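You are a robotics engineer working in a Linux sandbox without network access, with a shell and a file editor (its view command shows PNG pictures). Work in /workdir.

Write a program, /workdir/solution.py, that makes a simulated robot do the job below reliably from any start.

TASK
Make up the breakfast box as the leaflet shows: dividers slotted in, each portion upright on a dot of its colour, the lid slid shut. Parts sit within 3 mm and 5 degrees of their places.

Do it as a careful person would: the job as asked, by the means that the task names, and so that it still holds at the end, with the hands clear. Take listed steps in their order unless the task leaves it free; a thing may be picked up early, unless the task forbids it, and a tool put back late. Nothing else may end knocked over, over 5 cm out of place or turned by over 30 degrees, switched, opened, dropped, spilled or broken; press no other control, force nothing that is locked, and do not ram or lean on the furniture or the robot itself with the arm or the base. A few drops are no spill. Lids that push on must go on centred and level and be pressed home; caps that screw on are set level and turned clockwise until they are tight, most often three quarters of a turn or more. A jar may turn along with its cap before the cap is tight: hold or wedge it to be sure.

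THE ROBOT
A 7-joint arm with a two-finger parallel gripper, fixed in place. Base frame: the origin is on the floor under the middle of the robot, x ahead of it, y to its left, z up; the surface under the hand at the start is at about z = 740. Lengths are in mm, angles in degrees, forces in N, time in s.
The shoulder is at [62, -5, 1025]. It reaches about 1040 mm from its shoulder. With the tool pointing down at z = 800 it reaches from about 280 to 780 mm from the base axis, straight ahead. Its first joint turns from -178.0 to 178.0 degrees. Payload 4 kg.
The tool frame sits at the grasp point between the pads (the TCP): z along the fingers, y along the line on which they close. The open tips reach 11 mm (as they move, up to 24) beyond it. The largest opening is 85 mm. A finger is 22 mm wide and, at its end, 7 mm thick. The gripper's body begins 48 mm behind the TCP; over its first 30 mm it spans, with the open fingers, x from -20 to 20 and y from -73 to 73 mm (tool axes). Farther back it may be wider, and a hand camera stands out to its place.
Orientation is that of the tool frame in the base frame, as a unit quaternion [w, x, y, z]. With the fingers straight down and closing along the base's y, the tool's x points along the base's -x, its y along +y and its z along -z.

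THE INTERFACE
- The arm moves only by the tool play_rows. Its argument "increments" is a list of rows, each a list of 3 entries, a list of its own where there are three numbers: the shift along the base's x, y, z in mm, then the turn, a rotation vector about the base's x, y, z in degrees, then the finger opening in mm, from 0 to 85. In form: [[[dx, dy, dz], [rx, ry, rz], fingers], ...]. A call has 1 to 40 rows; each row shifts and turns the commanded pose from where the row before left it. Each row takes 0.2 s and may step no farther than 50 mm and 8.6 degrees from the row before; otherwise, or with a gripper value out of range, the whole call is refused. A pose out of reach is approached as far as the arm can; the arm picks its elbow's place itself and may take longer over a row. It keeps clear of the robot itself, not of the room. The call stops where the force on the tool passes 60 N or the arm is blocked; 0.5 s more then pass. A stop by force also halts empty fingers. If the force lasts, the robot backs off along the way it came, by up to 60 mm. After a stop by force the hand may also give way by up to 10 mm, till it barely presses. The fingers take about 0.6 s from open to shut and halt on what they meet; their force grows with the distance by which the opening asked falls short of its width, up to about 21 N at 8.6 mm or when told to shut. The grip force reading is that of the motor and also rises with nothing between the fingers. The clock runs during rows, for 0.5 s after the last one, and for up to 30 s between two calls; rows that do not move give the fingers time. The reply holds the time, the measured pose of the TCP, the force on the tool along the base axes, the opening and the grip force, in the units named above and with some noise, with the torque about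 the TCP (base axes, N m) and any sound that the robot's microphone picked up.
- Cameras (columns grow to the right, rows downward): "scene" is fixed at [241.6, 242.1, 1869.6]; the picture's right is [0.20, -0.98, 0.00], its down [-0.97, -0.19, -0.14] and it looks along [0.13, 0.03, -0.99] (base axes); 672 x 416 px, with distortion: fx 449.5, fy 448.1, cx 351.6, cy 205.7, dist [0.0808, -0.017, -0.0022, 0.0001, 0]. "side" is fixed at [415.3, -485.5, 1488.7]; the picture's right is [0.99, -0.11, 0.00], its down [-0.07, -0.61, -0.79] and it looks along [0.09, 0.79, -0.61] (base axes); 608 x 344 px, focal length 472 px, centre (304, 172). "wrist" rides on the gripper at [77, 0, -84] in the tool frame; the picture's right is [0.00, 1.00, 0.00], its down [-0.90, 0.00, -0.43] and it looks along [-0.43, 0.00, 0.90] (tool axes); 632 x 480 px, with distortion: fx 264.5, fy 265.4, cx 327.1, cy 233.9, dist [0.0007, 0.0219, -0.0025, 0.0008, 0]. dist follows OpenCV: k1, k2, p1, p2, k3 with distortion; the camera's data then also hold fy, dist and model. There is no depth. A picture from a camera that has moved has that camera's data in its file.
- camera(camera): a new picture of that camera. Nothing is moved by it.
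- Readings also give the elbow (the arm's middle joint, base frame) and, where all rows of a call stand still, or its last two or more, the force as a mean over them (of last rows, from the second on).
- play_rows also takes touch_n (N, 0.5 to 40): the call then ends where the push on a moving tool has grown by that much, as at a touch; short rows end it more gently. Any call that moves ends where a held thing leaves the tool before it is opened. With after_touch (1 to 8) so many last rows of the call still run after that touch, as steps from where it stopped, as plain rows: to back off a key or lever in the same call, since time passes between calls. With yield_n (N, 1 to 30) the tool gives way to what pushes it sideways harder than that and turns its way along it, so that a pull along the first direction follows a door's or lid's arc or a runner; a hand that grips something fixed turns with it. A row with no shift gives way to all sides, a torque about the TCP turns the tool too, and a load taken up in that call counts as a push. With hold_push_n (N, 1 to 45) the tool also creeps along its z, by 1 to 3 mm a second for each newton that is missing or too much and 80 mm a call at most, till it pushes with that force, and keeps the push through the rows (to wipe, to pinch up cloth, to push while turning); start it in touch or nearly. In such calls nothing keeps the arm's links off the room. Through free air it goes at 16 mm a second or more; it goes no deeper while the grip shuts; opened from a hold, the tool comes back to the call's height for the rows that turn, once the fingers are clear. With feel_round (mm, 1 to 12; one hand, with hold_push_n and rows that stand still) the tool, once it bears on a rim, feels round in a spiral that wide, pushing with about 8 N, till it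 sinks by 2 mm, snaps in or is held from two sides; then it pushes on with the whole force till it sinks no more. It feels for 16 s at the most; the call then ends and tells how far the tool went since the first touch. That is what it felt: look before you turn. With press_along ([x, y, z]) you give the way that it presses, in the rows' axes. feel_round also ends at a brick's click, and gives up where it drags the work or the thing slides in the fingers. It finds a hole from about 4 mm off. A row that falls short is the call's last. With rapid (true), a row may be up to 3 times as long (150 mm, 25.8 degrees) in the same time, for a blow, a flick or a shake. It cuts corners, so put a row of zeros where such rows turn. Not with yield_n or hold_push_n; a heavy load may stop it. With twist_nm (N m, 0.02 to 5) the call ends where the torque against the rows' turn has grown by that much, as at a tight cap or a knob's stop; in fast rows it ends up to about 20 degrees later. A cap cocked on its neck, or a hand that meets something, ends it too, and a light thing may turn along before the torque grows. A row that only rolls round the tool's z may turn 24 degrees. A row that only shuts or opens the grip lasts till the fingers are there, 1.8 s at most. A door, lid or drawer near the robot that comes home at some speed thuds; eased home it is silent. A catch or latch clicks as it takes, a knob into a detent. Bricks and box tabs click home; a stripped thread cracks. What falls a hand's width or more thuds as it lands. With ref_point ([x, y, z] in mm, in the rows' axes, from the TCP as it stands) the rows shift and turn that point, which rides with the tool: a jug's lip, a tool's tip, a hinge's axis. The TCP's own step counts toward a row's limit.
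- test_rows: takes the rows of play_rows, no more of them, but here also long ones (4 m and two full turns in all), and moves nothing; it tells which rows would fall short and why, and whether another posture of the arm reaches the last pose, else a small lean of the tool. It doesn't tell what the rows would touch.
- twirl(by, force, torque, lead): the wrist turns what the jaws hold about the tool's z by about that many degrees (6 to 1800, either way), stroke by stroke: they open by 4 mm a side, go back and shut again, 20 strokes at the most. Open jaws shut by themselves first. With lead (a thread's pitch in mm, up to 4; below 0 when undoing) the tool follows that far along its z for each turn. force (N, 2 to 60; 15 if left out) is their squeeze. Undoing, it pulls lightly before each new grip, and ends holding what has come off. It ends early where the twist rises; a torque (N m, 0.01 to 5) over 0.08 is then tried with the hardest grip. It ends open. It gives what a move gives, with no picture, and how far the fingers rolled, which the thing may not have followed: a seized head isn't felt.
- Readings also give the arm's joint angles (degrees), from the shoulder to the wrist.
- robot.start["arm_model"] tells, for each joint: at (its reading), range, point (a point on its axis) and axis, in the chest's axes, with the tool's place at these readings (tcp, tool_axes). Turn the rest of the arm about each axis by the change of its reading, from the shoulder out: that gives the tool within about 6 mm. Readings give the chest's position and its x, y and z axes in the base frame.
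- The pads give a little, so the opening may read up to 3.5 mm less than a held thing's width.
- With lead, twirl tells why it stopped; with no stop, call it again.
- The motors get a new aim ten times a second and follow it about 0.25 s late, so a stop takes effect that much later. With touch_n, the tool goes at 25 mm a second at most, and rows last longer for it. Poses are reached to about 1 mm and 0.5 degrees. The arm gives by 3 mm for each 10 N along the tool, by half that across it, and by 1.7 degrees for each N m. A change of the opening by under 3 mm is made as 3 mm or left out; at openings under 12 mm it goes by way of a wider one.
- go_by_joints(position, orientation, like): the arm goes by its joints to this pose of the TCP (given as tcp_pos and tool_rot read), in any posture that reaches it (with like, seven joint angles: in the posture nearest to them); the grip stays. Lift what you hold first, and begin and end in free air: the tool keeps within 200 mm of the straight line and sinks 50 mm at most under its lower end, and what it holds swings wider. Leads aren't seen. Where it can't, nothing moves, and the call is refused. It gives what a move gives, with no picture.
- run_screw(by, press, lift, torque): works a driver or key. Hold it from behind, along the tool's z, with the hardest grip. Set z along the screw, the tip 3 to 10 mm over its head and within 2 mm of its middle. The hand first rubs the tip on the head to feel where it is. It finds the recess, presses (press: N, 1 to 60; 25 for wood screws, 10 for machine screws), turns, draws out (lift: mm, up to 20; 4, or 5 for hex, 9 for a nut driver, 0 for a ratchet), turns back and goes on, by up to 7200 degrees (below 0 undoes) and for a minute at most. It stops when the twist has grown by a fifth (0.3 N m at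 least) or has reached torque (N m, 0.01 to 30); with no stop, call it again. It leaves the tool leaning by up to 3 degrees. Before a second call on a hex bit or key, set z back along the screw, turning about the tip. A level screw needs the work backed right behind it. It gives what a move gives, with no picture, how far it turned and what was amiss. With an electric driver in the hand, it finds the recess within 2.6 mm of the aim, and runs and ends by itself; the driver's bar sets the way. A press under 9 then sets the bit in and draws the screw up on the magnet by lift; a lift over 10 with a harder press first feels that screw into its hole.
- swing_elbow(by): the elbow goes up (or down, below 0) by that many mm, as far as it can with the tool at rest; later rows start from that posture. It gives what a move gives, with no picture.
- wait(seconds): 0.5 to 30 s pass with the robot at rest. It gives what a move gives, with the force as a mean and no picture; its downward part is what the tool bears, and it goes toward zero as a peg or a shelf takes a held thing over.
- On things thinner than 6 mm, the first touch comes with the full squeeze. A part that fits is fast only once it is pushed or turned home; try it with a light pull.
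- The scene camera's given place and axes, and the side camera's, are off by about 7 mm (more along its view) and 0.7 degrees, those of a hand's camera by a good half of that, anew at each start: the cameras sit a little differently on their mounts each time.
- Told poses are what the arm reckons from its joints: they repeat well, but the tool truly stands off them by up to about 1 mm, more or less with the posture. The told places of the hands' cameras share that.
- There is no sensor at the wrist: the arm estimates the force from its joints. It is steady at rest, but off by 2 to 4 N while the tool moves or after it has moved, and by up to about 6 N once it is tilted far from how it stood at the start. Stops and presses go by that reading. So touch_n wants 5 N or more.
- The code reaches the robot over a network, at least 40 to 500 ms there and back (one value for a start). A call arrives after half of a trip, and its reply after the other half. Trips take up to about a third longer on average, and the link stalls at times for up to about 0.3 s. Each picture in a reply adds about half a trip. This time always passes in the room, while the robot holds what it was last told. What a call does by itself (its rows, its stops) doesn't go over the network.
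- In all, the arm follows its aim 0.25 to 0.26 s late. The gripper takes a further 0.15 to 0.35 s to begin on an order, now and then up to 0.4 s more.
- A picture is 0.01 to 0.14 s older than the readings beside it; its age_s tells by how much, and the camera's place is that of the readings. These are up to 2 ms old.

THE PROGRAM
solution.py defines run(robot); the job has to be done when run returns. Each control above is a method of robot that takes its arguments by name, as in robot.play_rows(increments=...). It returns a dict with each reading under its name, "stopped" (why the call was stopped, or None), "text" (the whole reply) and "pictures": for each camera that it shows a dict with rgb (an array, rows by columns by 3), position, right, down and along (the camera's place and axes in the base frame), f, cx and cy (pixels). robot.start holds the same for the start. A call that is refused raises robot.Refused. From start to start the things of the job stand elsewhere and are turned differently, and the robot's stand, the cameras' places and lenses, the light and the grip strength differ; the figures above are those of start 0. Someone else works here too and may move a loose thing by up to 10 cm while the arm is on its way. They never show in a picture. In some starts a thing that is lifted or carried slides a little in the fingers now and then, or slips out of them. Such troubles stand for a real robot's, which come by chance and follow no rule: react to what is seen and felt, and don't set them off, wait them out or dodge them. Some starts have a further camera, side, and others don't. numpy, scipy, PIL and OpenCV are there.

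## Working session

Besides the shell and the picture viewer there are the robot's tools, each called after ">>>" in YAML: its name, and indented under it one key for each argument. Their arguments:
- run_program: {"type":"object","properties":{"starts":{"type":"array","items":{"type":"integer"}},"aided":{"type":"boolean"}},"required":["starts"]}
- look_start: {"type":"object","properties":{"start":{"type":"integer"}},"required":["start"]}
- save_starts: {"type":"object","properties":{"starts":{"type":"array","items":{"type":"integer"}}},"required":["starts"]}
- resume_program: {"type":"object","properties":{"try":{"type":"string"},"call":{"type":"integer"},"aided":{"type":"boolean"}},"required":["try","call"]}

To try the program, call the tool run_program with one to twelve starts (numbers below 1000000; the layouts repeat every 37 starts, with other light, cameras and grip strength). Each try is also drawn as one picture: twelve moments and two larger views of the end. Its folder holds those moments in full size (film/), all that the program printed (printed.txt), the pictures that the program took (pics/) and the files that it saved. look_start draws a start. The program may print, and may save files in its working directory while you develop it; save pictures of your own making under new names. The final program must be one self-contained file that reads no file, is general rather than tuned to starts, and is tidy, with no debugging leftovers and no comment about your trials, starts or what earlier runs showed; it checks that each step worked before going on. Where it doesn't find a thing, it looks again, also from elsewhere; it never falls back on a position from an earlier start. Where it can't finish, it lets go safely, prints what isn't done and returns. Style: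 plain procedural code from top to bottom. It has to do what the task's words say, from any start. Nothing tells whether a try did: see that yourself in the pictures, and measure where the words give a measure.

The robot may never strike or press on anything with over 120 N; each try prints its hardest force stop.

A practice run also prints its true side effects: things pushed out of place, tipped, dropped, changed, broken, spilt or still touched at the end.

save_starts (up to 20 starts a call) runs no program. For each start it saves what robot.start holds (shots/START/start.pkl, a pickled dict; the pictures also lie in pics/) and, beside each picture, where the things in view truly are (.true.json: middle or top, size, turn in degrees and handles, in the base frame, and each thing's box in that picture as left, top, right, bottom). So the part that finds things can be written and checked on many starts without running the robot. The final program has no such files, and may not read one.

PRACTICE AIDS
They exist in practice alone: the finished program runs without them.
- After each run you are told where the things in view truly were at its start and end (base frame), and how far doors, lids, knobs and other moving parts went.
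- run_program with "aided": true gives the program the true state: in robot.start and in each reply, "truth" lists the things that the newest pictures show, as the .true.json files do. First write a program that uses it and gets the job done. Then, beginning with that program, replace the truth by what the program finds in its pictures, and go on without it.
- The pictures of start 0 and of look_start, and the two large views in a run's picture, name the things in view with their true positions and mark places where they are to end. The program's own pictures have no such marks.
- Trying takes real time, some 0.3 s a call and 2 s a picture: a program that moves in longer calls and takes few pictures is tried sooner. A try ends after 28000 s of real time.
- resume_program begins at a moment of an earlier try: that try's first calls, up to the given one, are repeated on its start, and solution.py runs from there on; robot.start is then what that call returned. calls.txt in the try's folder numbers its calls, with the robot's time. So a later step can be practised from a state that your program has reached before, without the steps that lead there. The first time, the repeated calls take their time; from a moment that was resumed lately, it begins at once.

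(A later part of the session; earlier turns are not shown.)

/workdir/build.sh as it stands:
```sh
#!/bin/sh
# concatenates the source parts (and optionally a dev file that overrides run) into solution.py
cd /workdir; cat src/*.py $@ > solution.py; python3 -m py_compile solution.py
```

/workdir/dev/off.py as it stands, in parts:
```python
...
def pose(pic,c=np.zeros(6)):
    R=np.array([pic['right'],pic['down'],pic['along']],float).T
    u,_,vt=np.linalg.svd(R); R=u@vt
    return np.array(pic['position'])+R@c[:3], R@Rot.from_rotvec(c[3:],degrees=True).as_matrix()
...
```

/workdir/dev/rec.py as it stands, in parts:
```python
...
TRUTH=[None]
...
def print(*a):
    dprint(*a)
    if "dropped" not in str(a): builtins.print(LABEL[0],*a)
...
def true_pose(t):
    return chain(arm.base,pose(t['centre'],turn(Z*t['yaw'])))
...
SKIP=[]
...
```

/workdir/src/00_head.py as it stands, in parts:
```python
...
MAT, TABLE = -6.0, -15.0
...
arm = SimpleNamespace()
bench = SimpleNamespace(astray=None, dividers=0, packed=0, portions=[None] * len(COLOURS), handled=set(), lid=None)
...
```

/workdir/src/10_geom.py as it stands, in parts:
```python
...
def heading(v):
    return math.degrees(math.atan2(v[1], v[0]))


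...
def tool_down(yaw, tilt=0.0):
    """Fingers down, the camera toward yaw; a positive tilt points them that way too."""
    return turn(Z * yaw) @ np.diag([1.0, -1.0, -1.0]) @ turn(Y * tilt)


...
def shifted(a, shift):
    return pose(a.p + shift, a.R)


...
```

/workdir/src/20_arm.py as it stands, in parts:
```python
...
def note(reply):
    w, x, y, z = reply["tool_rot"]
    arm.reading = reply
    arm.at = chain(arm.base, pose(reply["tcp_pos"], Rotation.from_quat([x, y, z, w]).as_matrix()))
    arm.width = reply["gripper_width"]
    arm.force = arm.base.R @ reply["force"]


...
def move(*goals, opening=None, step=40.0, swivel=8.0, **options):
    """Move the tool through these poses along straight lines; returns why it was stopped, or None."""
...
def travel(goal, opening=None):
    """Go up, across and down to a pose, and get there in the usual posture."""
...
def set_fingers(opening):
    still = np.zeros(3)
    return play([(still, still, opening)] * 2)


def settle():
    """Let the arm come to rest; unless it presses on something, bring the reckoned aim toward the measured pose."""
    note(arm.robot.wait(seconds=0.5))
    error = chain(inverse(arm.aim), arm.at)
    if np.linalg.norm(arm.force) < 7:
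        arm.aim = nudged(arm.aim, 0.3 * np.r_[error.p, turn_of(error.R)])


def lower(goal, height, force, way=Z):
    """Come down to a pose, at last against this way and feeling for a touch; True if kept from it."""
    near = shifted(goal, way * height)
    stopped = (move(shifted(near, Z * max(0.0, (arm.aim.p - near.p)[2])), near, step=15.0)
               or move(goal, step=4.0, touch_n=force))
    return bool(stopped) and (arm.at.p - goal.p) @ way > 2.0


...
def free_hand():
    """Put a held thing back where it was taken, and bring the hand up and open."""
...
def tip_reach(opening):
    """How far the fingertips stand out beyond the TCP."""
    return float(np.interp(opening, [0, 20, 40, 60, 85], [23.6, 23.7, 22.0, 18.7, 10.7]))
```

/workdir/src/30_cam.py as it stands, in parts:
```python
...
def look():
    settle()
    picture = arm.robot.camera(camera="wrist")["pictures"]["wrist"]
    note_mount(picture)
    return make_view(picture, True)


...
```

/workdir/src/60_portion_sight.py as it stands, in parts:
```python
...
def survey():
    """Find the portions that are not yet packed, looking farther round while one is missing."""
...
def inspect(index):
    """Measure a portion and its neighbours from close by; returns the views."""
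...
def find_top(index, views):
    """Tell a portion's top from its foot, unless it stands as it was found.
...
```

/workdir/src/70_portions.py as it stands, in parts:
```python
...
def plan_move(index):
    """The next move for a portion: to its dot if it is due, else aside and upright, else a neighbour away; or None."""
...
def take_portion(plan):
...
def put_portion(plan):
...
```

View /workdir/v/a.png

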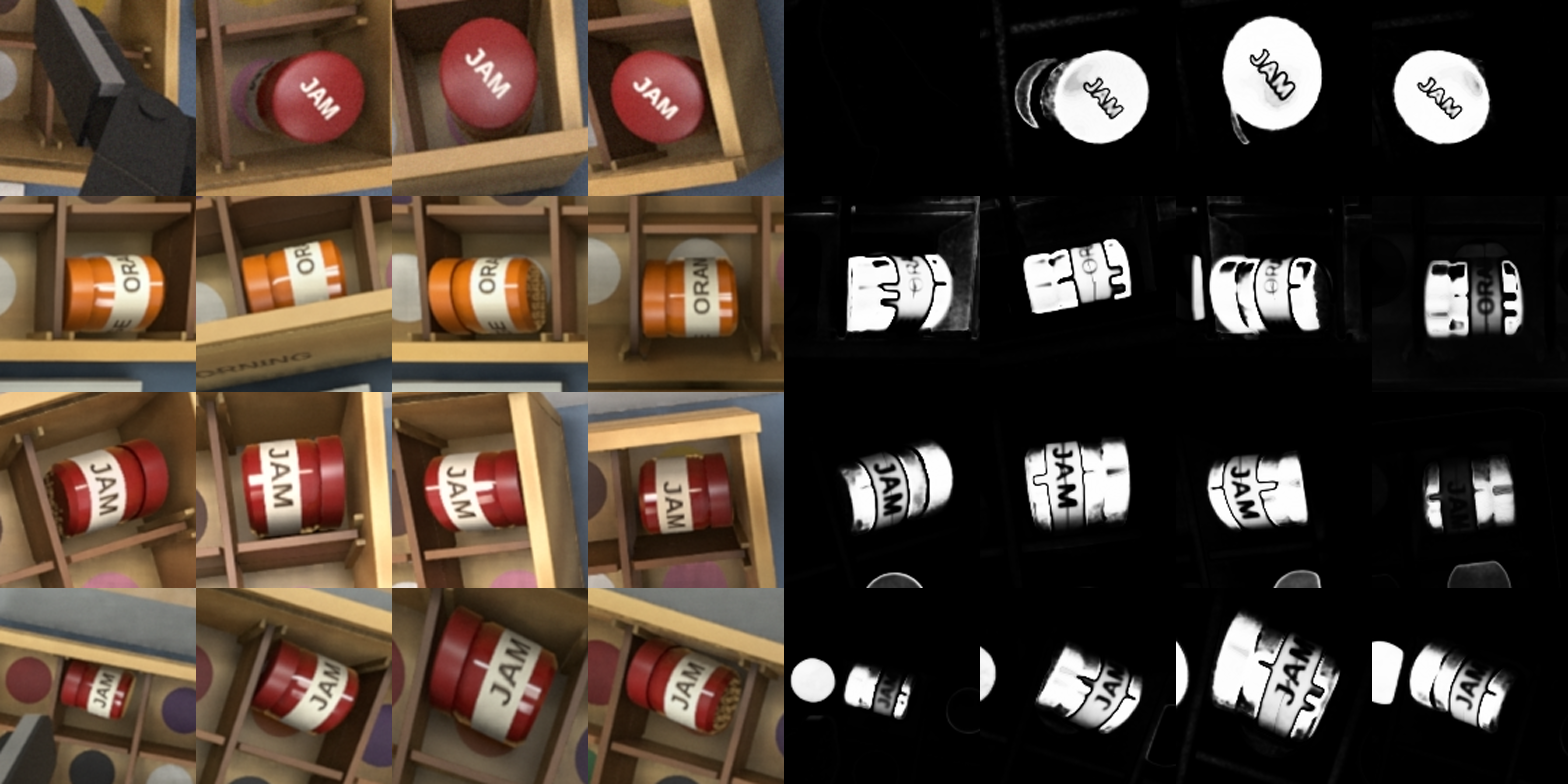

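```bash
cd /workdir && cut -c1-150 runs/046_start71/debug.txt | grep -v -E " far | near " | tail -14; cat > dev/r4.py <<'E'
SKIP+=['slot_divider','shut_lid']
def pack(index):
    if index: return
    find_top(0,inspect(0)); plan=plan_move(0); take_portion(plan); put_portion(plan); free_hand()
    for kind,h in (('side',7),('side',9),('side',11),('end',13),('end',15),('end',16.5),('side',13)):
        try:
            survey(); inspect(0); at=bench.portions[0]; at.p[2]=MAT+19
            w=46 if kind=='end' else 2*math.sqrt(361-h*h)
            tools=[pose(at.p+Z*(h+tip_reach(w)),tool_down(heading(at.R[:,2])+y+(90 if kind=='end' else 0))) for y in (0,180)]
            tool=max(tools,key=reach_margin); travel(shifted(tool,Z*50),opening=w+8); move(tool,step=5.0); settle()
            set_fingers(w-10); ws=[arm.width]; z0=arm.at.p[2]-tool.p[2]
            def tr(): look(); return [(true_pose(t).p-arm.at.p,t['tilt']) for t in TRUTH[0] if t['name'][:4]=='stra']
            a=tr(); move(shifted(tool,Z*20),step=6.0); ws.append(arm.width); b=tr()
            move(shifted(tool,Z*20+X*40),shifted(tool,Z*20-X*40),shifted(tool,Z*20)); note(arm.robot.wait(seconds=8)); ws.append(arm.width); c=tr()
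            builtins.print(kind,h,round(w,1),round(z0,1),ws,a,b,c)
            lower(shifted(tool,-Z),15,6.0); set_fingers(w+10); free_hand()
        except Trouble as t: builtins.print(kind,h,t); free_hand()
E
./build.sh dev/rec.py dev/r4.py
```

```text
p0 top [] -5.02
p0 at [130.4  33.9   9.5] err [ 0.   1.6 -8.5] tilt 90.0 90 head -3.6
p0 roll [ -0.9 -15.   -0. ] 0
Trouble there is no way to take the red portion
p0 stray [129.3  31.8  18.6] 0.71 90.0
p0 top [] -5.86
p0 at [129.3  31.8  18.6] err [-1.1 -0.5  0.6] tilt 90.0 90 head -0.71
p0 take 35.33 room -0.62 tilt 0.0 tip [-0.   0.   7.2] to [ 224. -138.   13.] 1078.3
p0 hover 0.65 0.09 [0.9 0.1 0. ] room -0.62 tilt 0.0
Trouble the red portion was missed
   STOP p0 1092.4 play_rows stopped in row 3: the held thing left the tool; the commande [130.  32.  77.]
Not done: the red portion, the orange portion, the purple portion, the brown portion, the yellow portion, the green portion, the black portion, the wh
box [3.3 9.  0. ] 2.6 stra 0.8,3.8 TILT 90; marm 164.3,-156.7; plum 96.7,-38.4; nut  218.7,-63.6; bisc 254.0,-210.2; gree 355.4,-189.2 TILT 90; grou 3
box at [0.  2.  0.3] 0.3 cpu 278
```

>>> run_program:
  starts: [51]
  aided: true

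```text
start 51: the program ran to its end; ended at 670 s after 368 calls; force stops 0; side effects: none; picture: runs/047_start51/film.png
truly, at the start (base frame, mm): long divider middle [300.0, 385.0, 770.0], turned -45.0 degrees; short divider middle [69.0, 653.0, 770.0], turned 45.0 degrees; short divider middle [98.0, 623.0, 770.0], turned 45.0 degrees; short divider middle [128.0, 593.0, 770.0], turned 45.0 degrees; short divider middle [158.0, 564.0, 770.0], turned 45.0 degrees; strawberry jam jar middle [716.0, 97.0, 759.0], turned -139.0 degrees; marmalade jar middle [615.0, -7.0, 759.0], turned 45.0 degrees; plum jam jar middle [571.0, 223.0, 772.0], turned 51.0 degrees; nut spread jar middle [457.0, 110.0, 772.0], turned 105.0 degrees; biscuit roll middle [639.0, 90.0, 772.0], turned -69.0 degrees; green tea tin middle [708.0, 218.0, 771.0], turned 27.0 degrees; ground coffee tin middle [644.0, 286.0, 771.0], turned 113.0 degrees; creamer tub middle [522.0, 75.0, 769.0], turned 0.0 degrees; creamer tub middle [497.0, 233.0, 769.0], turned 122.0 degrees; sugar drum middle [511.0, 158.0, 769.0], turned -102.0 degrees; sliding lid middle [233.0, 318.0, 760.0], turned -45.0 degrees
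truly, at the end (base frame, mm): long divider middle [300.0, 385.0, 770.0], turned -45.0 degrees; short divider middle [69.0, 653.0, 770.0], turned 45.0 degrees; short divider middle [98.0, 623.0, 770.0], turned 45.0 degrees; short divider middle [128.0, 593.0, 770.0], turned 45.0 degrees; short divider middle [158.0, 564.0, 770.0], turned 45.0 degrees; strawberry jam jar middle [432.0, 185.0, 768.0], turned 43.0 degrees; marmalade jar middle [615.0, -7.0, 759.0], turned 45.0 degrees; plum jam jar middle [571.0, 223.0, 772.0], turned 51.0 degrees; nut spread jar middle [457.0, 110.0, 772.0], turned 105.0 degrees; biscuit roll middle [639.0, 90.0, 772.0], turned -69.0 degrees; green tea tin middle [708.0, 218.0, 771.0], turned 27.0 degrees; ground coffee tin middle [644.0, 286.0, 771.0], turned 113.0 degrees; creamer tub middle [522.0, 75.0, 769.0], turned 0.0 degrees; creamer tub middle [497.0, 233.0, 769.0], turned 122.0 degrees; sugar drum middle [511.0, 158.0, 769.0], turned -102.0 degrees; sliding lid middle [233.0, 318.0, 760.0], turned -45.0 degrees
side 7 35.3 -0.2 [32.9, 32.9, 32.9] [(array([ -0.1,  -0.1, -30. ]), 90)] [(array([ -0.8,  -0.1, -30.8]), 90)] [(array([ -0.4,   0.1, -30.6]), 90)]
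side 9 33.5 1.7 [28.1, 22.3, 23.7] [(array([ -1. ,   0.6, -34.2]), 90)] [(array([ -0.6,   0.6, -46.4]), 90)] [(array([  0.1,  -0.1, -52.1]), 90)]
side 11 31.0 3.8 [22.1, 22.1, 22.1] [(array([ -1.1,  -0.9, -38.4]), 90)] [(array([ -0.5,   1.2, -53.9]), 90)] [(array([ -0.4,   0.8, -54.7]), 90)]
end 13 46 -0.2 [46.0, 46.0, 46.0] [(array([ -0. ,   0.3, -34.7]), 90)] [(array([ -0.8,   0.1, -35.2]), 90)] [(array([ -0.9,  -0.1, -35.3]), 90)]
end 15 46 4.1 [36.3, 36.3, 36.3] [(array([  3.7,  -0.7, -39.9]), 86)] [(array([  1.3,   0.9, -56.8]), 90)] [(array([  2.3,   0.9, -56.9]), 90)]
end 16.5 46 2.5 [36.3, 36.3, 36.3] [(array([  3.7,  -0.3, -40.9]), 87)] [(array([  2.8,  -0.6, -57.5]), 90)] [(array([  2.5,  -0.1, -58.3]), 90)]
side 13 27.7 2.7 [17.7, 17.2, 17.2] [(array([ -1.3,  -0.1, -39.6]), 90)] [(array([ -0.8,   0.3, -56.4]), 90)] [(array([  0.2,   0.6, -56.6]), 90)]
shut The breakfast box is made up.
```

```bash
cd /workdir && ./build.sh dev/rec.py && wc -l src/*.py && cat src/00_head.py src/10_geom.py src/20_arm.py src/25_clear.py
```

```text
    79 src/00_head.py
    66 src/10_geom.py
   220 src/20_arm.py
    60 src/25_clear.py
   284 src/30_cam.py
   204 src/40_box.py
   146 src/45_hunt.py
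   232 src/50_dividers.py
   207 src/55_fallen.py
   294 src/60_portion_sight.py
   275 src/70_portions.py
   228 src/80_lid.py
    32 src/90_run.py
  2327 total
"""Make up the breakfast box: dividers, back row, front row, sliding lid.

Lengths are in mm and angles in degrees. Once the box is found, all poses are
in the bench frame: the origin is in the middle of the box's floor as it first
stood, x runs along the box toward the end where the lid goes in, y toward the
back row, z up.
"""
import functools
import itertools
import math
from types import SimpleNamespace

import cv2
import numpy as np
from scipy.ndimage import gaussian_filter1d, map_coordinates
from scipy.optimize import least_squares, linear_sum_assignment
from scipy.spatial.transform import Rotation

# The box and its parts.
FLOOR_IN_BASE = 755.2
MAT, TABLE = -6.0, -15.0
PITCH, DOT_RADIUS = 64.0, 19.0
INNER, WALL = np.array([158.0, 62.0]), 8.0
RIM, SILL = 61.5, 51.5
LONG, SHORT, THICK, HIGH = 315.0, 123.0, 4.0, 34.0
LONG_RACK, SHORT_RACK, RACK_HEIGHT = np.array([180.0, 28.0]), np.array([80.0, 166.0]), 14.0
LID, HANDLE = np.array([324.0, 131.0, 5.0]), np.array([48.0, 15.0, 18.0])
GROOVE, LID_PLAY, LID_SHUT = 52.0, 0.8, 4.0
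MOUTH = INNER[0] + WALL

# The dots in the leaflet's order: the back row, then the front row.
COLOURS = ["red", "orange", "purple", "brown", "yellow",
           "green", "black", "white", "white", "pink"]
DOTS = np.array([[(i - 2) * PITCH, side * PITCH / 2, 0.0]
                 for side in (1, -1) for i in range(5)])

# How each dot differs from the wood around it, in lightness, redness and yellowness.
DOT_SHADES = {"red": (-0.38, 0.5, -0.05), "orange": (-0.21, 0.14, 0.3), "purple": (-0.39, 0.09, -0.48),
              "brown": (-0.41, 0.08, -0.11), "yellow": (-0.03, 0.0, 0.3), "green": (-0.44, -0.52, -0.23),
              "black": (-0.85, -0.12, -0.35), "white": (0.32, -0.15, -0.39), "pink": (0.09, 0.13, -0.27)}

# Each surface's palest and deepest tone, against white and the picture's middle lightness.
TONES = {"red": ((0.15, 0.35, 0.13), (-0.7, 1.25, 0.63)), "orange": ((0.3, 0.38, 0.52), (-0.35, 0.66, 1.6)),
         "purple": ((0.1, 0.12, -0.12), (-0.6, 0.5, -0.45)), "brown": ((-0.1, 0.16, 0.16), (-0.75, 0.35, 0.46)),
         "yellow": ((0.35, 0.09, 0.52), (-0.1, 0.15, 1.35)), "green": ((0.1, -0.2, 0.05), (-0.55, -0.6, 0.15)),
         "black": ((-0.1, -0.02, -0.04), (-1.4, 0.03, 0.02)), "white": ((0.75, -0.02, -0.04), (0.2, -0.04, -0.06)),
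         "pink": ((0.5, 0.24, -0.02), (-0.1, 0.39, 0.02)), "mat": ((0.05, -0.13, -0.21), (-0.3, -0.21, -0.33)),
         "wood": ((0.35, 0.11, 0.25), (-0.1, 0.18, 0.4), (0.45, 0.12, 0.38), (-0.5, 0.27, 0.75))}

# The portions: radius and height by colour. Those in JARS have a white label and a rounded foot.
PORTIONS = {"red": (19.0, 46.0), "orange": (19.0, 46.0), "purple": (19.0, 46.0), "brown": (19.0, 46.0),
            "yellow": (18.5, 46.0), "green": (18.5, 44.0), "black": (18.5, 44.0),
            "white": (18.5, 40.0), "pink": (18.5, 40.0)}
JARS = ("red", "orange", "purple", "brown")
ROUNDING = {True: (1.5, 4.0), False: (0.5, 0.5)}
LABEL_EDGES = (-14.0, 2.8)
RELEASE = 3.5
PLAIN = 0.024

# The arm.
UPPER_ARM, FOREARM, WRIST_TO_TCP = 420.8, 314.3, 309.5
TRAVEL = 124.0
# Sections of a finger: how far behind the tip, how thick from the pad's face, half the width.
FINGER = ([(back, 7.3, 11.0) for back in np.arange(0, 37, 3.5)]
          + [(back, 13.5, 7.0) for back in np.arange(8, 37, 3.5)]
          + [(40, 17.0, 13), (45, 24.5, 14), (50, 29.0, 14), (55, 33.7, 14), (63, 33.7, 18), (71, 33.7, 20)])
# Spheres round the gripper's body, its camera and the wrist: x, y, z and radius in the tool frame.
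BODY = np.array([(0, -20, -68, 24), (0, 20, -68, 24), (0, 0, -105, 44), (0, 0, -140, 48), (0, 0, -190, 52),
                 (0, 0, -250, 60), (0, 0, -310, 72), (72, 0, -98, 32), (45, 0, -125, 30)], float)
X, Y, Z = np.eye(3)

arm = SimpleNamespace()
bench = SimpleNamespace(astray=None, dividers=0, packed=0, portions=[None] * len(COLOURS), handled=set(), lid=None)


class Trouble(Exception):
    """A step that could not be done."""


# ---------------------------------------------------------------- geometry

def turn(vector):
    return Rotation.from_rotvec(vector, degrees=True).as_matrix()


def turn_of(R):
    return Rotation.from_matrix(R).as_rotvec(degrees=True)


def unit(v):
    return v / np.maximum(np.linalg.norm(v, axis=-1, keepdims=True), 1e-9)


def wrap(angle, period=360.0):
    return (angle + period / 2) % period - period / 2


def heading(v):
    return math.degrees(math.atan2(v[1], v[0]))


def level(angle):
    """The level unit vector with this heading."""
    return np.array([math.cos(math.radians(angle)), math.sin(math.radians(angle)), 0.0])


def angle_between(a, b):
    return math.degrees(math.atan2(np.linalg.norm(np.cross(a, b)), np.dot(a, b)))


def tool_down(yaw, tilt=0.0):
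    """Fingers down, the camera toward yaw; a positive tilt points them that way too."""
    return turn(Z * yaw) @ np.diag([1.0, -1.0, -1.0]) @ turn(Y * tilt)


def pose(p, R):
    return SimpleNamespace(p=np.array(p, float), R=np.array(R, float))


def chain(a, b):
    """Pose b, given in the frame of pose a, in a's own frame of reference."""
    return pose(a.p + a.R @ b.p, a.R @ b.R)


def inverse(a):
    return pose(-a.p @ a.R, a.R.T)


def shifted(a, shift):
    return pose(a.p + shift, a.R)


def nudged(a, x):
    """Pose a, shifted by x[:3] and turned by x[3:6] in its own axes."""
    return chain(a, pose(x[:3], turn(x[3:6])))


def place(a, points):
    return np.asarray(points) @ a.R.T + a.p


def local(a, points):
    return (np.asarray(points) - a.p) @ a.R


# --------------------------------------------------------------------- arm

def start_arm(robot):
    model = robot.start["arm_model"]
    arm.robot = robot
    arm.base = pose(np.zeros(3), np.eye(3))
    arm.shoulder = np.array(robot.start["chest position"]) + [*model["point"][0][:2], model["point"][1][2]]
    arm.opening = 85.0
    arm.camera_error = np.zeros(6)
    arm.gain = np.ones(3, np.float32)
    arm.mounts = []
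    arm.held = None
    arm.shunned = []
    note(robot.start)
    arm.aim = arm.at
    note_mount(robot.start["pictures"]["wrist"])


def note(reply):
    w, x, y, z = reply["tool_rot"]
    arm.reading = reply
    arm.at = chain(arm.base, pose(reply["tcp_pos"], Rotation.from_quat([x, y, z, w]).as_matrix()))
    arm.width = reply["gripper_width"]
    arm.force = arm.base.R @ reply["force"]


def use_frame(frame):
    """Reckon all poses from now on in this frame, which is given in the present one."""
    back = inverse(frame)
    arm.base, arm.aim, arm.at = (chain(back, a) for a in (arm.base, arm.aim, arm.at))


def shoulder():
    return place(arm.base, arm.shoulder)


def raised_arm(tool):
    """The upper arm and the forearm as vectors, with the elbow at its highest; None if out of reach."""
    span = tool.p - WRIST_TO_TCP * tool.R[:, 2] - shoulder()
    length = np.linalg.norm(span)
    if length > UPPER_ARM + FOREARM - 1 or math.hypot(*span[:2]) < 240:
        return None
    along = span / length
    foot = (UPPER_ARM ** 2 - FOREARM ** 2 + length ** 2) / (2 * length)
    upper = foot * along + math.sqrt(UPPER_ARM ** 2 - foot ** 2) * unit(Z - along * along[2])
    return upper, span - upper


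def reach_margin(tool, least_bend=2.0, most_elbow=135.0):
    """Degrees left to the nearest limit of elbow and wrist with the elbow up; below 0 if out of reach.

    The wrist has to stay bent downward: where it passes through straight, it flips.
    """
    z, links = tool.R[:, 2], raised_arm(tool)
    if links is None:
        return -90.0
    upper, fore = links
    elbow, wrist = angle_between(upper, fore), angle_between(fore, z)
    roll = angle_between(np.cross(z, np.cross(fore, z)), tool.R[:, 0])
    bend = math.degrees(math.atan2(np.cross(fore, z) @ unit(np.cross(upper, fore)), fore @ z))
    return min(elbow - 28, most_elbow - elbow, wrist - 20, 108 - wrist, 150 - roll, bend - least_bend)


def swing_and_yaw(tool, roll=0.0):
    """The tool's lean and its yaw, the yaw unwrapped so that the last joint lies near roll."""
    z = tool.R[:, 2]
    swing = unit(np.cross(-Z, z)) * angle_between(-Z, z)
    ahead = heading(arm.base.R[:, 0])
    outward = ahead + wrap(heading(tool.p - WRIST_TO_TCP * z - shoulder()) - ahead)
    return swing, outward + roll + wrap(heading(turn(-swing) @ tool.R[:, 0]) - outward - roll)


def play(rows, **options):
    """Play rows of (shift, turn, opening); returns why they were stopped, or None."""
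    for first in range(0, len(rows), 40):
        batch = rows[first:first + 40]
        note(arm.robot.play_rows(
            increments=[[(s @ arm.base.R).tolist(), (t @ arm.base.R).tolist(), min(float(g), 85.0)]
                        for s, t, g in batch],
            **options))
        for shift, rotation, arm.opening in batch:
            arm.aim = pose(arm.aim.p + shift, turn(rotation) @ arm.aim.R)
        stopped, error = arm.reading["stopped"], chain(inverse(arm.aim), arm.at)
        debug_lag(error)
        if np.linalg.norm(error.p) > 7 + 0.6 * np.linalg.norm(arm.force) or np.linalg.norm(turn_of(error.R)) > 5:
            stopped = stopped or "it fell short"
        if stopped:
            arm.aim = arm.at
        if arm.held and ("left the tool" in (stopped or "") or arm.width < arm.held.width - 5):
            name, arm.held = arm.held.name, None
            raise Trouble(f"the {name} slipped out of the fingers")
        if stopped:
            return stopped
    return None


def rows_to(goal, start, opening, step, swivel):
    roll = arm.reading["joint angles"][6]
    swing0, yaw0 = swing_and_yaw(start, roll if start is arm.aim else 0.0)
    swing1, yaw1 = swing_and_yaw(goal)
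    count = max(1, math.ceil(np.linalg.norm(goal.p - start.p) / step),
                math.ceil((abs(yaw1 - yaw0) + np.linalg.norm(swing1 - swing0)) / swivel))
    path = [turn(swing0 + (swing1 - swing0) * k) @ tool_down(yaw0 + (yaw1 - yaw0) * k)
            for k in np.linspace(0, 1, count + 1)]
    return [((goal.p - start.p) / count, turn_of(b @ a.T), opening) for a, b in zip(path, path[1:])]


def move(*goals, opening=None, step=40.0, swivel=8.0, **options):
    """Move the tool through these poses along straight lines; returns why it was stopped, or None."""
    opening = arm.opening if opening is None else opening
    rows = []
    for start, goal in zip((arm.aim, *goals), goals):
        rows += rows_to(goal, start, opening, step, swivel)
    return play(rows, **options)


def raise_elbow():
    """Keep the elbow up, away from the furniture."""
    links = raised_arm(arm.aim)
    if links:
        sag = (shoulder() + links[0] - place(arm.base, arm.reading["elbow"]))[2]
        if sag > 12:
            note(arm.robot.swing_elbow(by=float(sag)))


def unwind():
    """High over the table, take up the usual posture again: elbow up, wrist bent down and not rolled."""
    move(shifted(arm.aim, Z * max(0.0, 200 - arm.aim.p[2])), step=20.0)
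    ahead = heading(np.array([150.0, -120.0, 0.0]) - shoulder())
    tool = pose(shoulder() * [1, 1, 0] + 540 * level(ahead) + Z * 300, tool_down(ahead, 15.0))
    move(pose(tool.p, tool_down(heading(arm.aim.R[:, 0]))))
    raise_elbow()
    told = chain(inverse(arm.base), tool)
    x, y, z, w = Rotation.from_matrix(told.R).as_quat()
    note(arm.robot.go_by_joints(position=told.p.tolist(), orientation=[w, x, y, z],
                                like=[heading(told.p - arm.shoulder), 10, 0, 95, 0, 60, 0]))
    arm.aim = arm.at


def travel(goal, opening=None):
    """Go up, across and down to a pose, and get there in the usual posture."""
    for again in (True, False):
        height = max(TRAVEL, min(arm.aim.p[2], goal.p[2]))
        way = [shifted(a, Z * (height - a.p[2])) for a in (arm.aim, goal) if a.p[2] < height - 1]
        if np.linalg.norm(goal.p - arm.aim.p) < 12:
            way = []
        stopped = move(*way, goal, opening=opening)
        if not stopped and arm.reading["joint angles"][5] > 0:
            return raise_elbow()
        debug("unwind", stopped, arm.reading["joint angles"])
        if again:
            unwind()
    arm.shunned.append((goal, 70.0))
    raise Trouble(f"the arm did not get where it should: {stopped or 'its wrist flipped'}")


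def set_fingers(opening):
    still = np.zeros(3)
    return play([(still, still, opening)] * 2)


def settle():
    """Let the arm come to rest; unless it presses on something, bring the reckoned aim toward the measured pose."""
    note(arm.robot.wait(seconds=0.5))
    error = chain(inverse(arm.aim), arm.at)
    if np.linalg.norm(arm.force) < 7:
        arm.aim = nudged(arm.aim, 0.3 * np.r_[error.p, turn_of(error.R)])


def lower(goal, height, force, way=Z):
    """Come down to a pose, at last against this way and feeling for a touch; True if kept from it."""
    near = shifted(goal, way * height)
    stopped = (move(shifted(near, Z * max(0.0, (arm.aim.p - near.p)[2])), near, step=15.0)
               or move(goal, step=4.0, touch_n=force))
    return bool(stopped) and (arm.at.p - goal.p) @ way > 2.0


def reach_down(tool, height, name, way=Z):
    """Come down to take a thing; a pose at which the fingers meet something is not tried again."""
    if lower(tool, height, 8.0, way):
        arm.shunned.append((tool, 10.0))
        raise Trouble(f"the fingers met something beside the {name}")


def grasp(name, solid, width, opening):
    """Shut the fingers on a thing of this width; solid is its shape in the tool's frame."""
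    set_fingers(opening)
    if abs(arm.width - width) > 4.5:
        raise Trouble(f"the {name} was missed")
    arm.held = SimpleNamespace(name=name, width=arm.width, origin=arm.aim, **vars(solid))


def release(gap):
    """Open the fingers by this much and draw them up."""
    opening, arm.held = arm.held.width + gap, None
    set_fingers(opening)
    move(shifted(arm.aim, Z * 40), step=6.0)


def free_hand():
    """Put a held thing back where it was taken, and bring the hand up and open."""
    if arm.held:
        origin = arm.held.origin
        travel(shifted(origin, Z * 70))
        lower(origin, 35.0, 10.0)
        release(6.0)
    move(shifted(arm.aim, Z * max(0.0, TRAVEL - arm.aim.p[2])), step=15.0)
    set_fingers(85.0)


def tool_for(at):
    """The tool's pose that brings the held thing to this pose."""
    return chain(at, inverse(arm.held.pose))


def tip_reach(opening):
    """How far the fingertips stand out beyond the TCP."""
    return float(np.interp(opening, [0, 20, 40, 60, 85], [23.6, 23.7, 22.0, 18.7, 10.7]))


# --------------------------------------------------------------- clearance

def block(frame, centre, size):
    return SimpleNamespace(pose=chain(frame, pose(centre, np.eye(3))), half=np.array(size) / 2, round=False)


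def can(frame, radius, height):
    return SimpleNamespace(pose=frame, half=np.array([radius, radius, height / 2]), round=True)


def held_solids(tool):
    """What the hand holds, with the tool at this pose."""
    if arm.held is None:
        return []
    return [SimpleNamespace(pose=chain(tool, arm.held.pose), half=arm.held.half, round=arm.held.round)]


def distance_to(solid, points):
    inside = local(solid.pose, points)
    if solid.round:
        beyond = np.stack([np.hypot(inside[..., 0], inside[..., 1]), np.abs(inside[..., 2])], -1) - solid.half[1:]
    else:
        beyond = np.abs(inside) - solid.half
    return np.linalg.norm(np.maximum(beyond, 0), axis=-1) + np.minimum(beyond.max(axis=-1), 0)


@functools.lru_cache(maxsize=None)
def hand_spheres(opening):
    tip = tip_reach(opening)
    fingers = [(x, side * (opening / 2 + out), tip - back, 0.0) for back, thick, half in FINGER
               for side in (1, -1) for out in (0.0, thick) for x in np.linspace(-half, half, 5)]
    return np.vstack([fingers, BODY])


def clearance(tool, opening, solids, ground=MAT):
    """The least gap between the hand and these solids, the ground, the leaflet, or the walls and cabinet."""
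    spheres = hand_spheres(opening)
    points, radii = place(tool, spheres[:, :3]), spheres[:, 3]
    x, y, z = points.T
    gaps = [z - np.where(radii > 0, MAT + 20, ground),
            np.where(np.abs(x) < 300, 95.0, 135.0) + 0.2 * np.minimum(z, 350.0) - y,
            x + 520.0,
            np.hypot(np.maximum(560.0 - x, 0), np.maximum(195.0 - z, 0))]
    gaps += [distance_to(solid, points) for solid in solids]
    return float(np.min(np.min(gaps, axis=0) - radii))


def shunned(tool):
    """Whether a pose is much like one that has failed in this step."""
    return any(np.linalg.norm(tool.p - failed.p) + np.linalg.norm(turn_of(tool.R @ failed.R.T)) / 2 < radius
               for failed, radius in arm.shunned)


def reachable(tool):
    """Whether the arm can take this pose and also go straight up from it to travel."""
    above = shifted(tool, Z * max(0.0, TRAVEL - tool.p[2]))
    return (min(reach_margin(tool), reach_margin(above)) > 0 and clearance(above, 85.0, []) > 5
            and not shunned(tool) and not shunned(above))
```

```bash
cd /workdir && cat src/60_portion_sight.py
```

```text
# ------------------------------------------------------ seeing the portions

def stand(centre, axis):
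    """A portion's pose: its z runs from the foot to the top, its y is level."""
    across = unit(np.cross(Z, axis)) if abs(axis[2]) < 0.9999 else Y
    across = unit(across - axis * (across @ axis))
    return pose(centre, np.array([np.cross(across, axis), across, axis]).T)


def lowest(colour, at):
    radius, height = PORTIONS[colour]
    rise = abs(at.R[2, 2])
    return at.p[2] - rise * height / 2 - math.sqrt(max(0.0, 1 - rise ** 2)) * radius


def portion_outline(colour, at, eye):
    """A portion's rims and the two lines that bound its side; only those in view point outward."""
    radius, height = PORTIONS[colour]
    eye = local(at, eye)
    parts = []
    for end, rounding in zip((1, -1), ROUNDING[colour in JARS]):
        points, tangents, outward = ring_outline(Z * end * (height / 2 - rounding), radius - rounding, 32)
        over_face, over_side = end * eye[2] - height / 2, outward @ eye - radius
        bounds = (over_face > 0) != (over_side > 0)
        normals = unit(np.where(bounds[:, None], outward * abs(over_face) + Z * end * np.abs(over_side)[:, None],
                                outward + Z * end))
        shown = bounds | ((over_side > 0) & (end > 0))
        parts.append((points + rounding * normals, tangents, normals * shown[:, None]))
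    reach = math.hypot(*eye[:2])
    for side in (1, -1):
        outward = level(heading(eye) + side * math.degrees(math.acos(min(radius / reach, 1.0))))
        parts.append(line_outline(radius * outward - Z * (height / 2 - 4), radius * outward + Z * (height / 2 - 1),
                                  outward * (reach > 2 * radius), 4.0))
    return moved_outline(at, joined(parts))


def label_outline(colour, at, eye):
    """The two edges of a jar's label; only the parts that face the eye point outward."""
    points, tangents, outward = ring_outline(np.zeros(3), PORTIONS[colour][0], 32)
    shown = np.sum(outward * unit(local(at, eye) - points), axis=1) > 0.25
    return moved_outline(at, joined([(points + Z * height, tangents, np.outer(shown, Z * np.sign(height)))
                                     for height in LABEL_EDGES]))


def fit_portion(views, colour, at, spread, reaches, usable=in_sight):
    """Fit a portion to the edges in the views; spread is for its shift in the frame's and its turn in its own axes."""
    def posed(x):
        return nudged(shifted(at, x[:3]), [0, 0, 0, x[3], x[4], 0])

    x, share = fit_outline(sights_of(views, lambda x, eye: portion_outline(colour, posed(x), eye), usable),
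                           spread, reaches)
    return posed(x), share


def colour_scores(views, colour, centres, axes):
    """How well portions with these centres and axes cover their colour, and no more than that."""
    radius, height = PORTIONS[colour]
    middle = centres.mean(axis=0)
    patch = grid((-45, -45), (46, 46), 3.0, 0.0).reshape(-1, 3)
    total, weight = np.zeros(len(centres)), np.full(len(centres), 10.0)
    for view in views:
        frame = stand(middle, unit(view.camera.p - middle))
        seen = in_sight(view, place(frame, patch))
        if seen.mean() < 0.3:
            continue
        maps, uv = colour_maps(view), project(view, place(frame, patch[seen]))
        own = sample(maps[colour], uv)
        merit = own - 0.6 * (sample(maps["mat"], uv) + sample(maps["wood"], uv))
        if colour in JARS:
            merit += 0.5 * sample(maps["white"], uv)
        facing = axes @ frame.R
        along = unit(facing[:, :2] + [1e-6, 0])
        offset = np.float32(patch[seen][None, :, :2] - local(frame, centres)[:, None, :2])
        length = np.abs(offset[..., 0] * along[:, :1] + offset[..., 1] * along[:, 1:])
        width = np.abs(offset[..., 1] * along[:, :1] - offset[..., 0] * along[:, 1:])
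        outside = np.maximum(width - radius, length - np.hypot(facing[:, :1], facing[:, 1:2]) * height / 2
                             - np.abs(facing[:, 2:]) * np.sqrt(np.maximum(radius ** 2 - width ** 2, 0)))
        cover = np.clip(0.5 - outside / 3, 0, 1)
        total += cover @ merit - (np.clip(3.0 - outside / 3, 0, 1) - cover) @ own
        weight += cover.sum(axis=1)
    return total / weight


def colour_score(views, colour, at):
    return float(colour_scores(views, colour, at.p[None], at.R[None, :, 2])[0])


def colour_shares(views, at):
    """How much of a portion at this pose shows each colour."""
    inner = place(at, np.vstack([ring_outline(Z * height, 13.0, 12)[0] for height in (-14, 0, 12, 19)]))
    pixels = [(colour_maps(view), project(view, inner[in_sight(view, inner)])) for view in views]
    return {colour: float(np.mean(np.concatenate([sample(maps[colour], uv) for maps, uv in pixels] + [[0.0]])))
            for colour in PORTIONS}


def rested(views, colour, at, grounds, usable=in_sight):
    """Fit a portion again as it must rest on the nearest ground: upright, on its side or leaning; with a score."""
    lean = angle_between(at.R[:, 2] * np.sign(at.R[2, 2]), Z)
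    axis, freedom = (([0, 0, 1], [0.01, 0.01]) if lean < 12 else ([1, 1, 0], [5, 0.01]) if lean > 80
                     else ([1, 1, 1], [4, 4]))
    at = stand(at.p, unit(at.R[:, 2] * axis))
    gap = min((ground - lowest(colour, at) for ground in grounds), key=abs)
    at, share = fit_portion(views, colour, shifted(at, Z * gap), [3, 3, 0.01, *freedom], (4, 3, 2), usable)
    return colour_score(views, colour, at) + share - 0.05 * all(axis), stand(at.p, at.R[:, 2])


def portion_near(views, colour, spot):
    """A score and the pose of a portion of about this colour near a spot, standing or lying."""
    radius, height = PORTIONS[colour]
    guesses = []
    for axes, rise in (([Z], height / 2), ([level(angle) for angle in range(0, 180, 20)], radius)):
        centres = np.vstack([grid(spot[:2] - 12, spot[:2] + 13, 4.0, ground + rise).reshape(-1, 3)
                             for ground in (MAT, TABLE)])
        centres, axes = np.repeat(centres, len(axes), axis=0), np.tile(axes, (len(centres), 1))
        scores = colour_scores(views, colour, centres, axes)
        best = scores.argmax()
        if scores[best] > -0.1:
            at, share = fit_portion(views, colour, stand(centres[best], axes[best]), [5, 5, 3, 8, 8], (6, 4, 2, 2))
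            afloat = max(0.0, lowest(colour, at) - 5, TABLE - 5 - lowest(colour, at))
            guesses.append((colour_score(views, colour, at) + share - afloat / 10, stand(at.p, at.R[:, 2])))
    return max(guesses, key=lambda guess: guess[0], default=(0.0, None))


def best_rest(views, colour, at):
    """The best of the ways in which a portion may rest near this pose, also aslant on the mat's edge; with a score."""
    height = PORTIONS[colour][1]
    guesses = [rested(views, colour, way, [ground]) for way in (at, turned_over(at)) for ground in (MAT, TABLE)]
    if abs(at.R[2, 2]) > 0.7:
        top = (at.p + at.R[:, 2] * np.sign(at.R[2, 2]) * height / 2) * [1, 1, 0] + Z * (TABLE + height + 3.5)
        for axis in (turn(17.0 * level(angle)) @ Z for angle in range(0, 360, 45)):
            leaning = fit_portion(views, colour, stand(top - axis * height / 2, axis), [5, 5, 3, 8, 8], (6, 4, 2))[0]
            guesses.append(rested(views, colour, leaning, (MAT, TABLE)))
    return max(guesses, key=lambda guess: guess[0])


def spot_portions(views, colours, taken):
    """A pose or None for each portion in this list of colours, leaving out the solids that are taken."""
    points = grid((-480, -275), (640, 125), 4.0, 20.0)
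    free = np.all([distance_to(solid, points) > 8 for solid in taken], axis=0)
    guesses = []
    for colour in dict.fromkeys(colours):
        cover = cv2.blur(mean_plan(views, lambda view: colour_maps(view)[colour], points), (7, 7))
        cover = (cover - 0.7 * cv2.blur(cover, (21, 21))) * free
        for spot in peaks(cover, points, colours.count(colour) + 2, 30.0, max(0.06, 0.35 * cover.max())):
            near = [view for view in views if in_sight(view, points[spot][None])[0]]
            score, at = portion_near(near, colour, points[spot])
            guesses.append((score * min(1.0, 0.4 + 0.3 * len(near)), at, near))
    things = []
    for score, at, near in sorted(guesses, key=lambda guess: -guess[0]):
        if score > 0.55 and all(np.linalg.norm(at.p - other.p) > 30 for _, other, _ in things):
            things.append((score, at, near))
    shares = [colour_shares(near, at) for _, at, near in things]
    merit = np.array([[score * math.sqrt(share[colour]) for (score, _, _), share in zip(things, shares)]
                      for colour in colours])
    poses = [None] * len(colours)
    for row, column in zip(*linear_sum_assignment(merit, maximize=True)):
        if merit[row, column] > 0.25:
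            _, at, near = things[column]
            at = fit_portion(near, colours[row], at, [3, 3, 3, 8, 8], (3, 2))[0]
            poses[row] = rested(near, colours[row], at, (MAT, TABLE))[1]
    return poses


def lettering(views, colour, at, end, usable):
    """The contrast of fine detail on one end's face (1 top, -1 foot) in each view that shows it."""
    face = place(at, grid((-12, -12), (12.1, 12.1), 0.8, end * PORTIONS[colour][1] / 2))
    inner = np.linalg.norm(face - face.mean(axis=(0, 1)), axis=-1) < 11
    contrasts = []
    for view in views:
        if unit(view.camera.p - at.p) @ at.R[:, 2] * end > 0.45 and usable(view, face[inner]).all():
            tone = np.log(sample(view.rgb, project(view, face))[..., :2] + 6).mean(axis=-1)
            detail = cv2.GaussianBlur(tone, (0, 0), 0.7) - cv2.GaussianBlur(tone, (0, 0), 2.5)
            contrasts.append(float(detail[inner].std()))
    return contrasts


def label_height(views, colour, at, usable):
    """How far the label on a portion's side lies from its middle toward its top; 0 if no view shows it."""
    heights = np.arange(-16.0, 16.1, 0.5)
    ink = np.zeros(len(heights))
    for view in views:
        eye = local(at, view.camera.p)
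        arc = [PORTIONS[colour][0] * level(heading(eye) + angle) for angle in np.arange(-50, 50.1, 2.0)]
        side = place(at, arc + heights[:, None, None] * Z)
        seen = usable(view, side).all(axis=0)
        if abs(unit(eye)[2]) < 0.9 and seen.sum() > 20:
            light = shade(sample(view.rgb, project(view, side[:, seen])))[..., 0]
            ink += (np.percentile(light, 70, axis=1) if colour in JARS
                    else np.abs(light - gaussian_filter1d(light, 3.0, axis=1)).mean(axis=1))
    ink = np.maximum(ink - np.percentile(ink, [15, 90]).mean(), 0)
    return float(ink @ heights / (ink.sum() + 1e-9))


def portion_solids(but=None):
    """The portions that are still outside the box."""
    return [can(at, *PORTIONS[COLOURS[index]]) for index, at in enumerate(bench.portions)
            if at and index >= bench.packed and index != but]


def furnishings():
    """The racks and the loose lid."""
    return bench.racks + lid_solids(bench.loose_lid)


def on_bare_ground(at):
    return not in_box(at) and all(distance_to(solid, [*at.p[:2], solid.pose.p[2]]) > 22 for solid in furnishings())


def survey():
    """Find the portions that are not yet packed, looking farther round while one is missing."""
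    views = []
    for spots in ([(300, -140), (440, -150), (450, 0), (320, 0)], [(520, -70), (230, -60), (370, -70), (180, -200)]):
        views += [look_at((x, y, 15), 330.0, 90.0 if x < 400 else 60.0, 25.0) for x, y in spots]
        bench.portions[bench.packed:] = spot_portions(views, COLOURS[bench.packed:], [box_block()])
        if all(bench.portions[bench.packed:]):
            return


def portion_in(view, colour):
    """How likely each pixel shows a portion of this colour, or the label and lettering on it."""
    maps = colour_maps(view)
    beside = cv2.dilate(cv2.blur(maps[colour], (3, 3)), np.ones((25, 25) if colour in JARS else (7, 7)))
    return np.clip(maps[colour] + beside * (0.4 if colour == "white" else maps["white"]), 0, 1)


def fit_stray(clues, colour, at, solids):
    """Fit a portion that lies anyhow, taking it as upright or level where that fits nearly as well."""
    views, axis = [clue.view for clue in clues], at.R[:, 2]
    starts = [(stand(at.p, end * unit(way)), [4, 4, 3, *freedom], doubt) for end in (1, -1)
              for way, freedom, doubt in ((axis, (8, 8), 0.08), (Z, (0.01, 0.01), 0.0),
                                          (axis * [1, 1, 0] + 1e-6 * X, (8, 0.01), 0.0))]
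    fits = [(*fit_portion(views, colour, start, spread, (6, 4, 2, 2), seen_past(solids)), doubt)
            for start, spread, doubt in starts]
    at, share, _ = max(fits, key=lambda fit: fit[1] - fit[2] + hunt_score(clues, can(fit[0], *PORTIONS[colour]), solids))
    return stand(at.p, at.R[:, 2]), share


def find_stray(index):
    """Measure a portion that may lie in the box or on other things; returns the views."""
    track_box()
    colour, last = COLOURS[index], bench.portions[index] or bench.box
    wooden, packed = box_solids()[4:9] + furnishings()[3:], box_solids()[9:]
    alike = dot_solids([colour]) + packed + portion_solids(index) + bench.racks + wooden
    others = box_walls() + [box_floor(), furnishings()[2]]
    likeness = functools.partial(portion_in, colour=colour)
    for at, clues in sightings(can(last, *PORTIONS[colour]), likeness, last.p, alike, others):
        at, share = fit_stray(clues, colour, at, alike + others)
        debug("stray", at.p, share, angle_between(at.R[:, 2], Z))
        if share > 0.45:
            bench.portions[index] = at
            return [clue.view for clue in clues]
    raise Trouble(f"the {colour} portion was not found")


def inspect(index):
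    """Measure a portion and its neighbours from close by; returns the views."""
    spot = bench.portions[index].p
    views = views_round(spot, 215.0, 60.0)
    for other in range(bench.packed, len(COLOURS)):
        at, colour = bench.portions[other], COLOURS[other]
        if at and np.linalg.norm(at.p - spot) < 90 and on_bare_ground(at):
            score, seen = portion_near(views, colour, at.p)
            if score < 0.9: debug("inspect", other, score, seen and seen.p - at.p)
            if score < 0.55:
                raise Trouble(f"the {colour} portion is no longer where it was")
            _, seen = best_rest(views, colour, seen) if other == index else rested(views, colour, seen, (MAT, TABLE))
            bench.portions[other] = seen if seen.R[:, 2] @ at.R[:, 2] > 0 else turned_over(seen)
    return views


def turned_over(at):
    return stand(at.p, -at.R[:, 2])


def find_top(index, views):
    """Tell a portion's top from its foot, unless it stands as it was found.

    The label on its side lies nearer to the foot, and only the top is lettered.
    """
    at, colour = bench.portions[index], COLOURS[index]
    if abs(at.R[2, 2]) < 0.5:
        away = at.R[:, 2] * np.sign(at.R[:, 2] @ (level(outward_yaw(at.p)) + 0.3 * X))
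        views = views + [look_at(at.p - 70 * away, 200.0, heading(away), 40.0)]
    elif colour not in bench.handled:
        bench.portions[index] = at if at.R[2, 2] > 0 else turned_over(at)
        return
    usable = seen_past(obstacles(index))
    faces = [end * np.clip(2.5 * math.log(contrast / PLAIN + 1e-3), -1, 1)
             for end in (1, -1) for contrast in lettering(views, colour, at, end, usable)]
    debug("top", np.round(faces, 1), label_height(views, colour, at, usable))
    if 2 * sum(faces) / (len(faces) + 0.5) < label_height(views, colour, at, usable):
        bench.portions[index] = turned_over(at)
```

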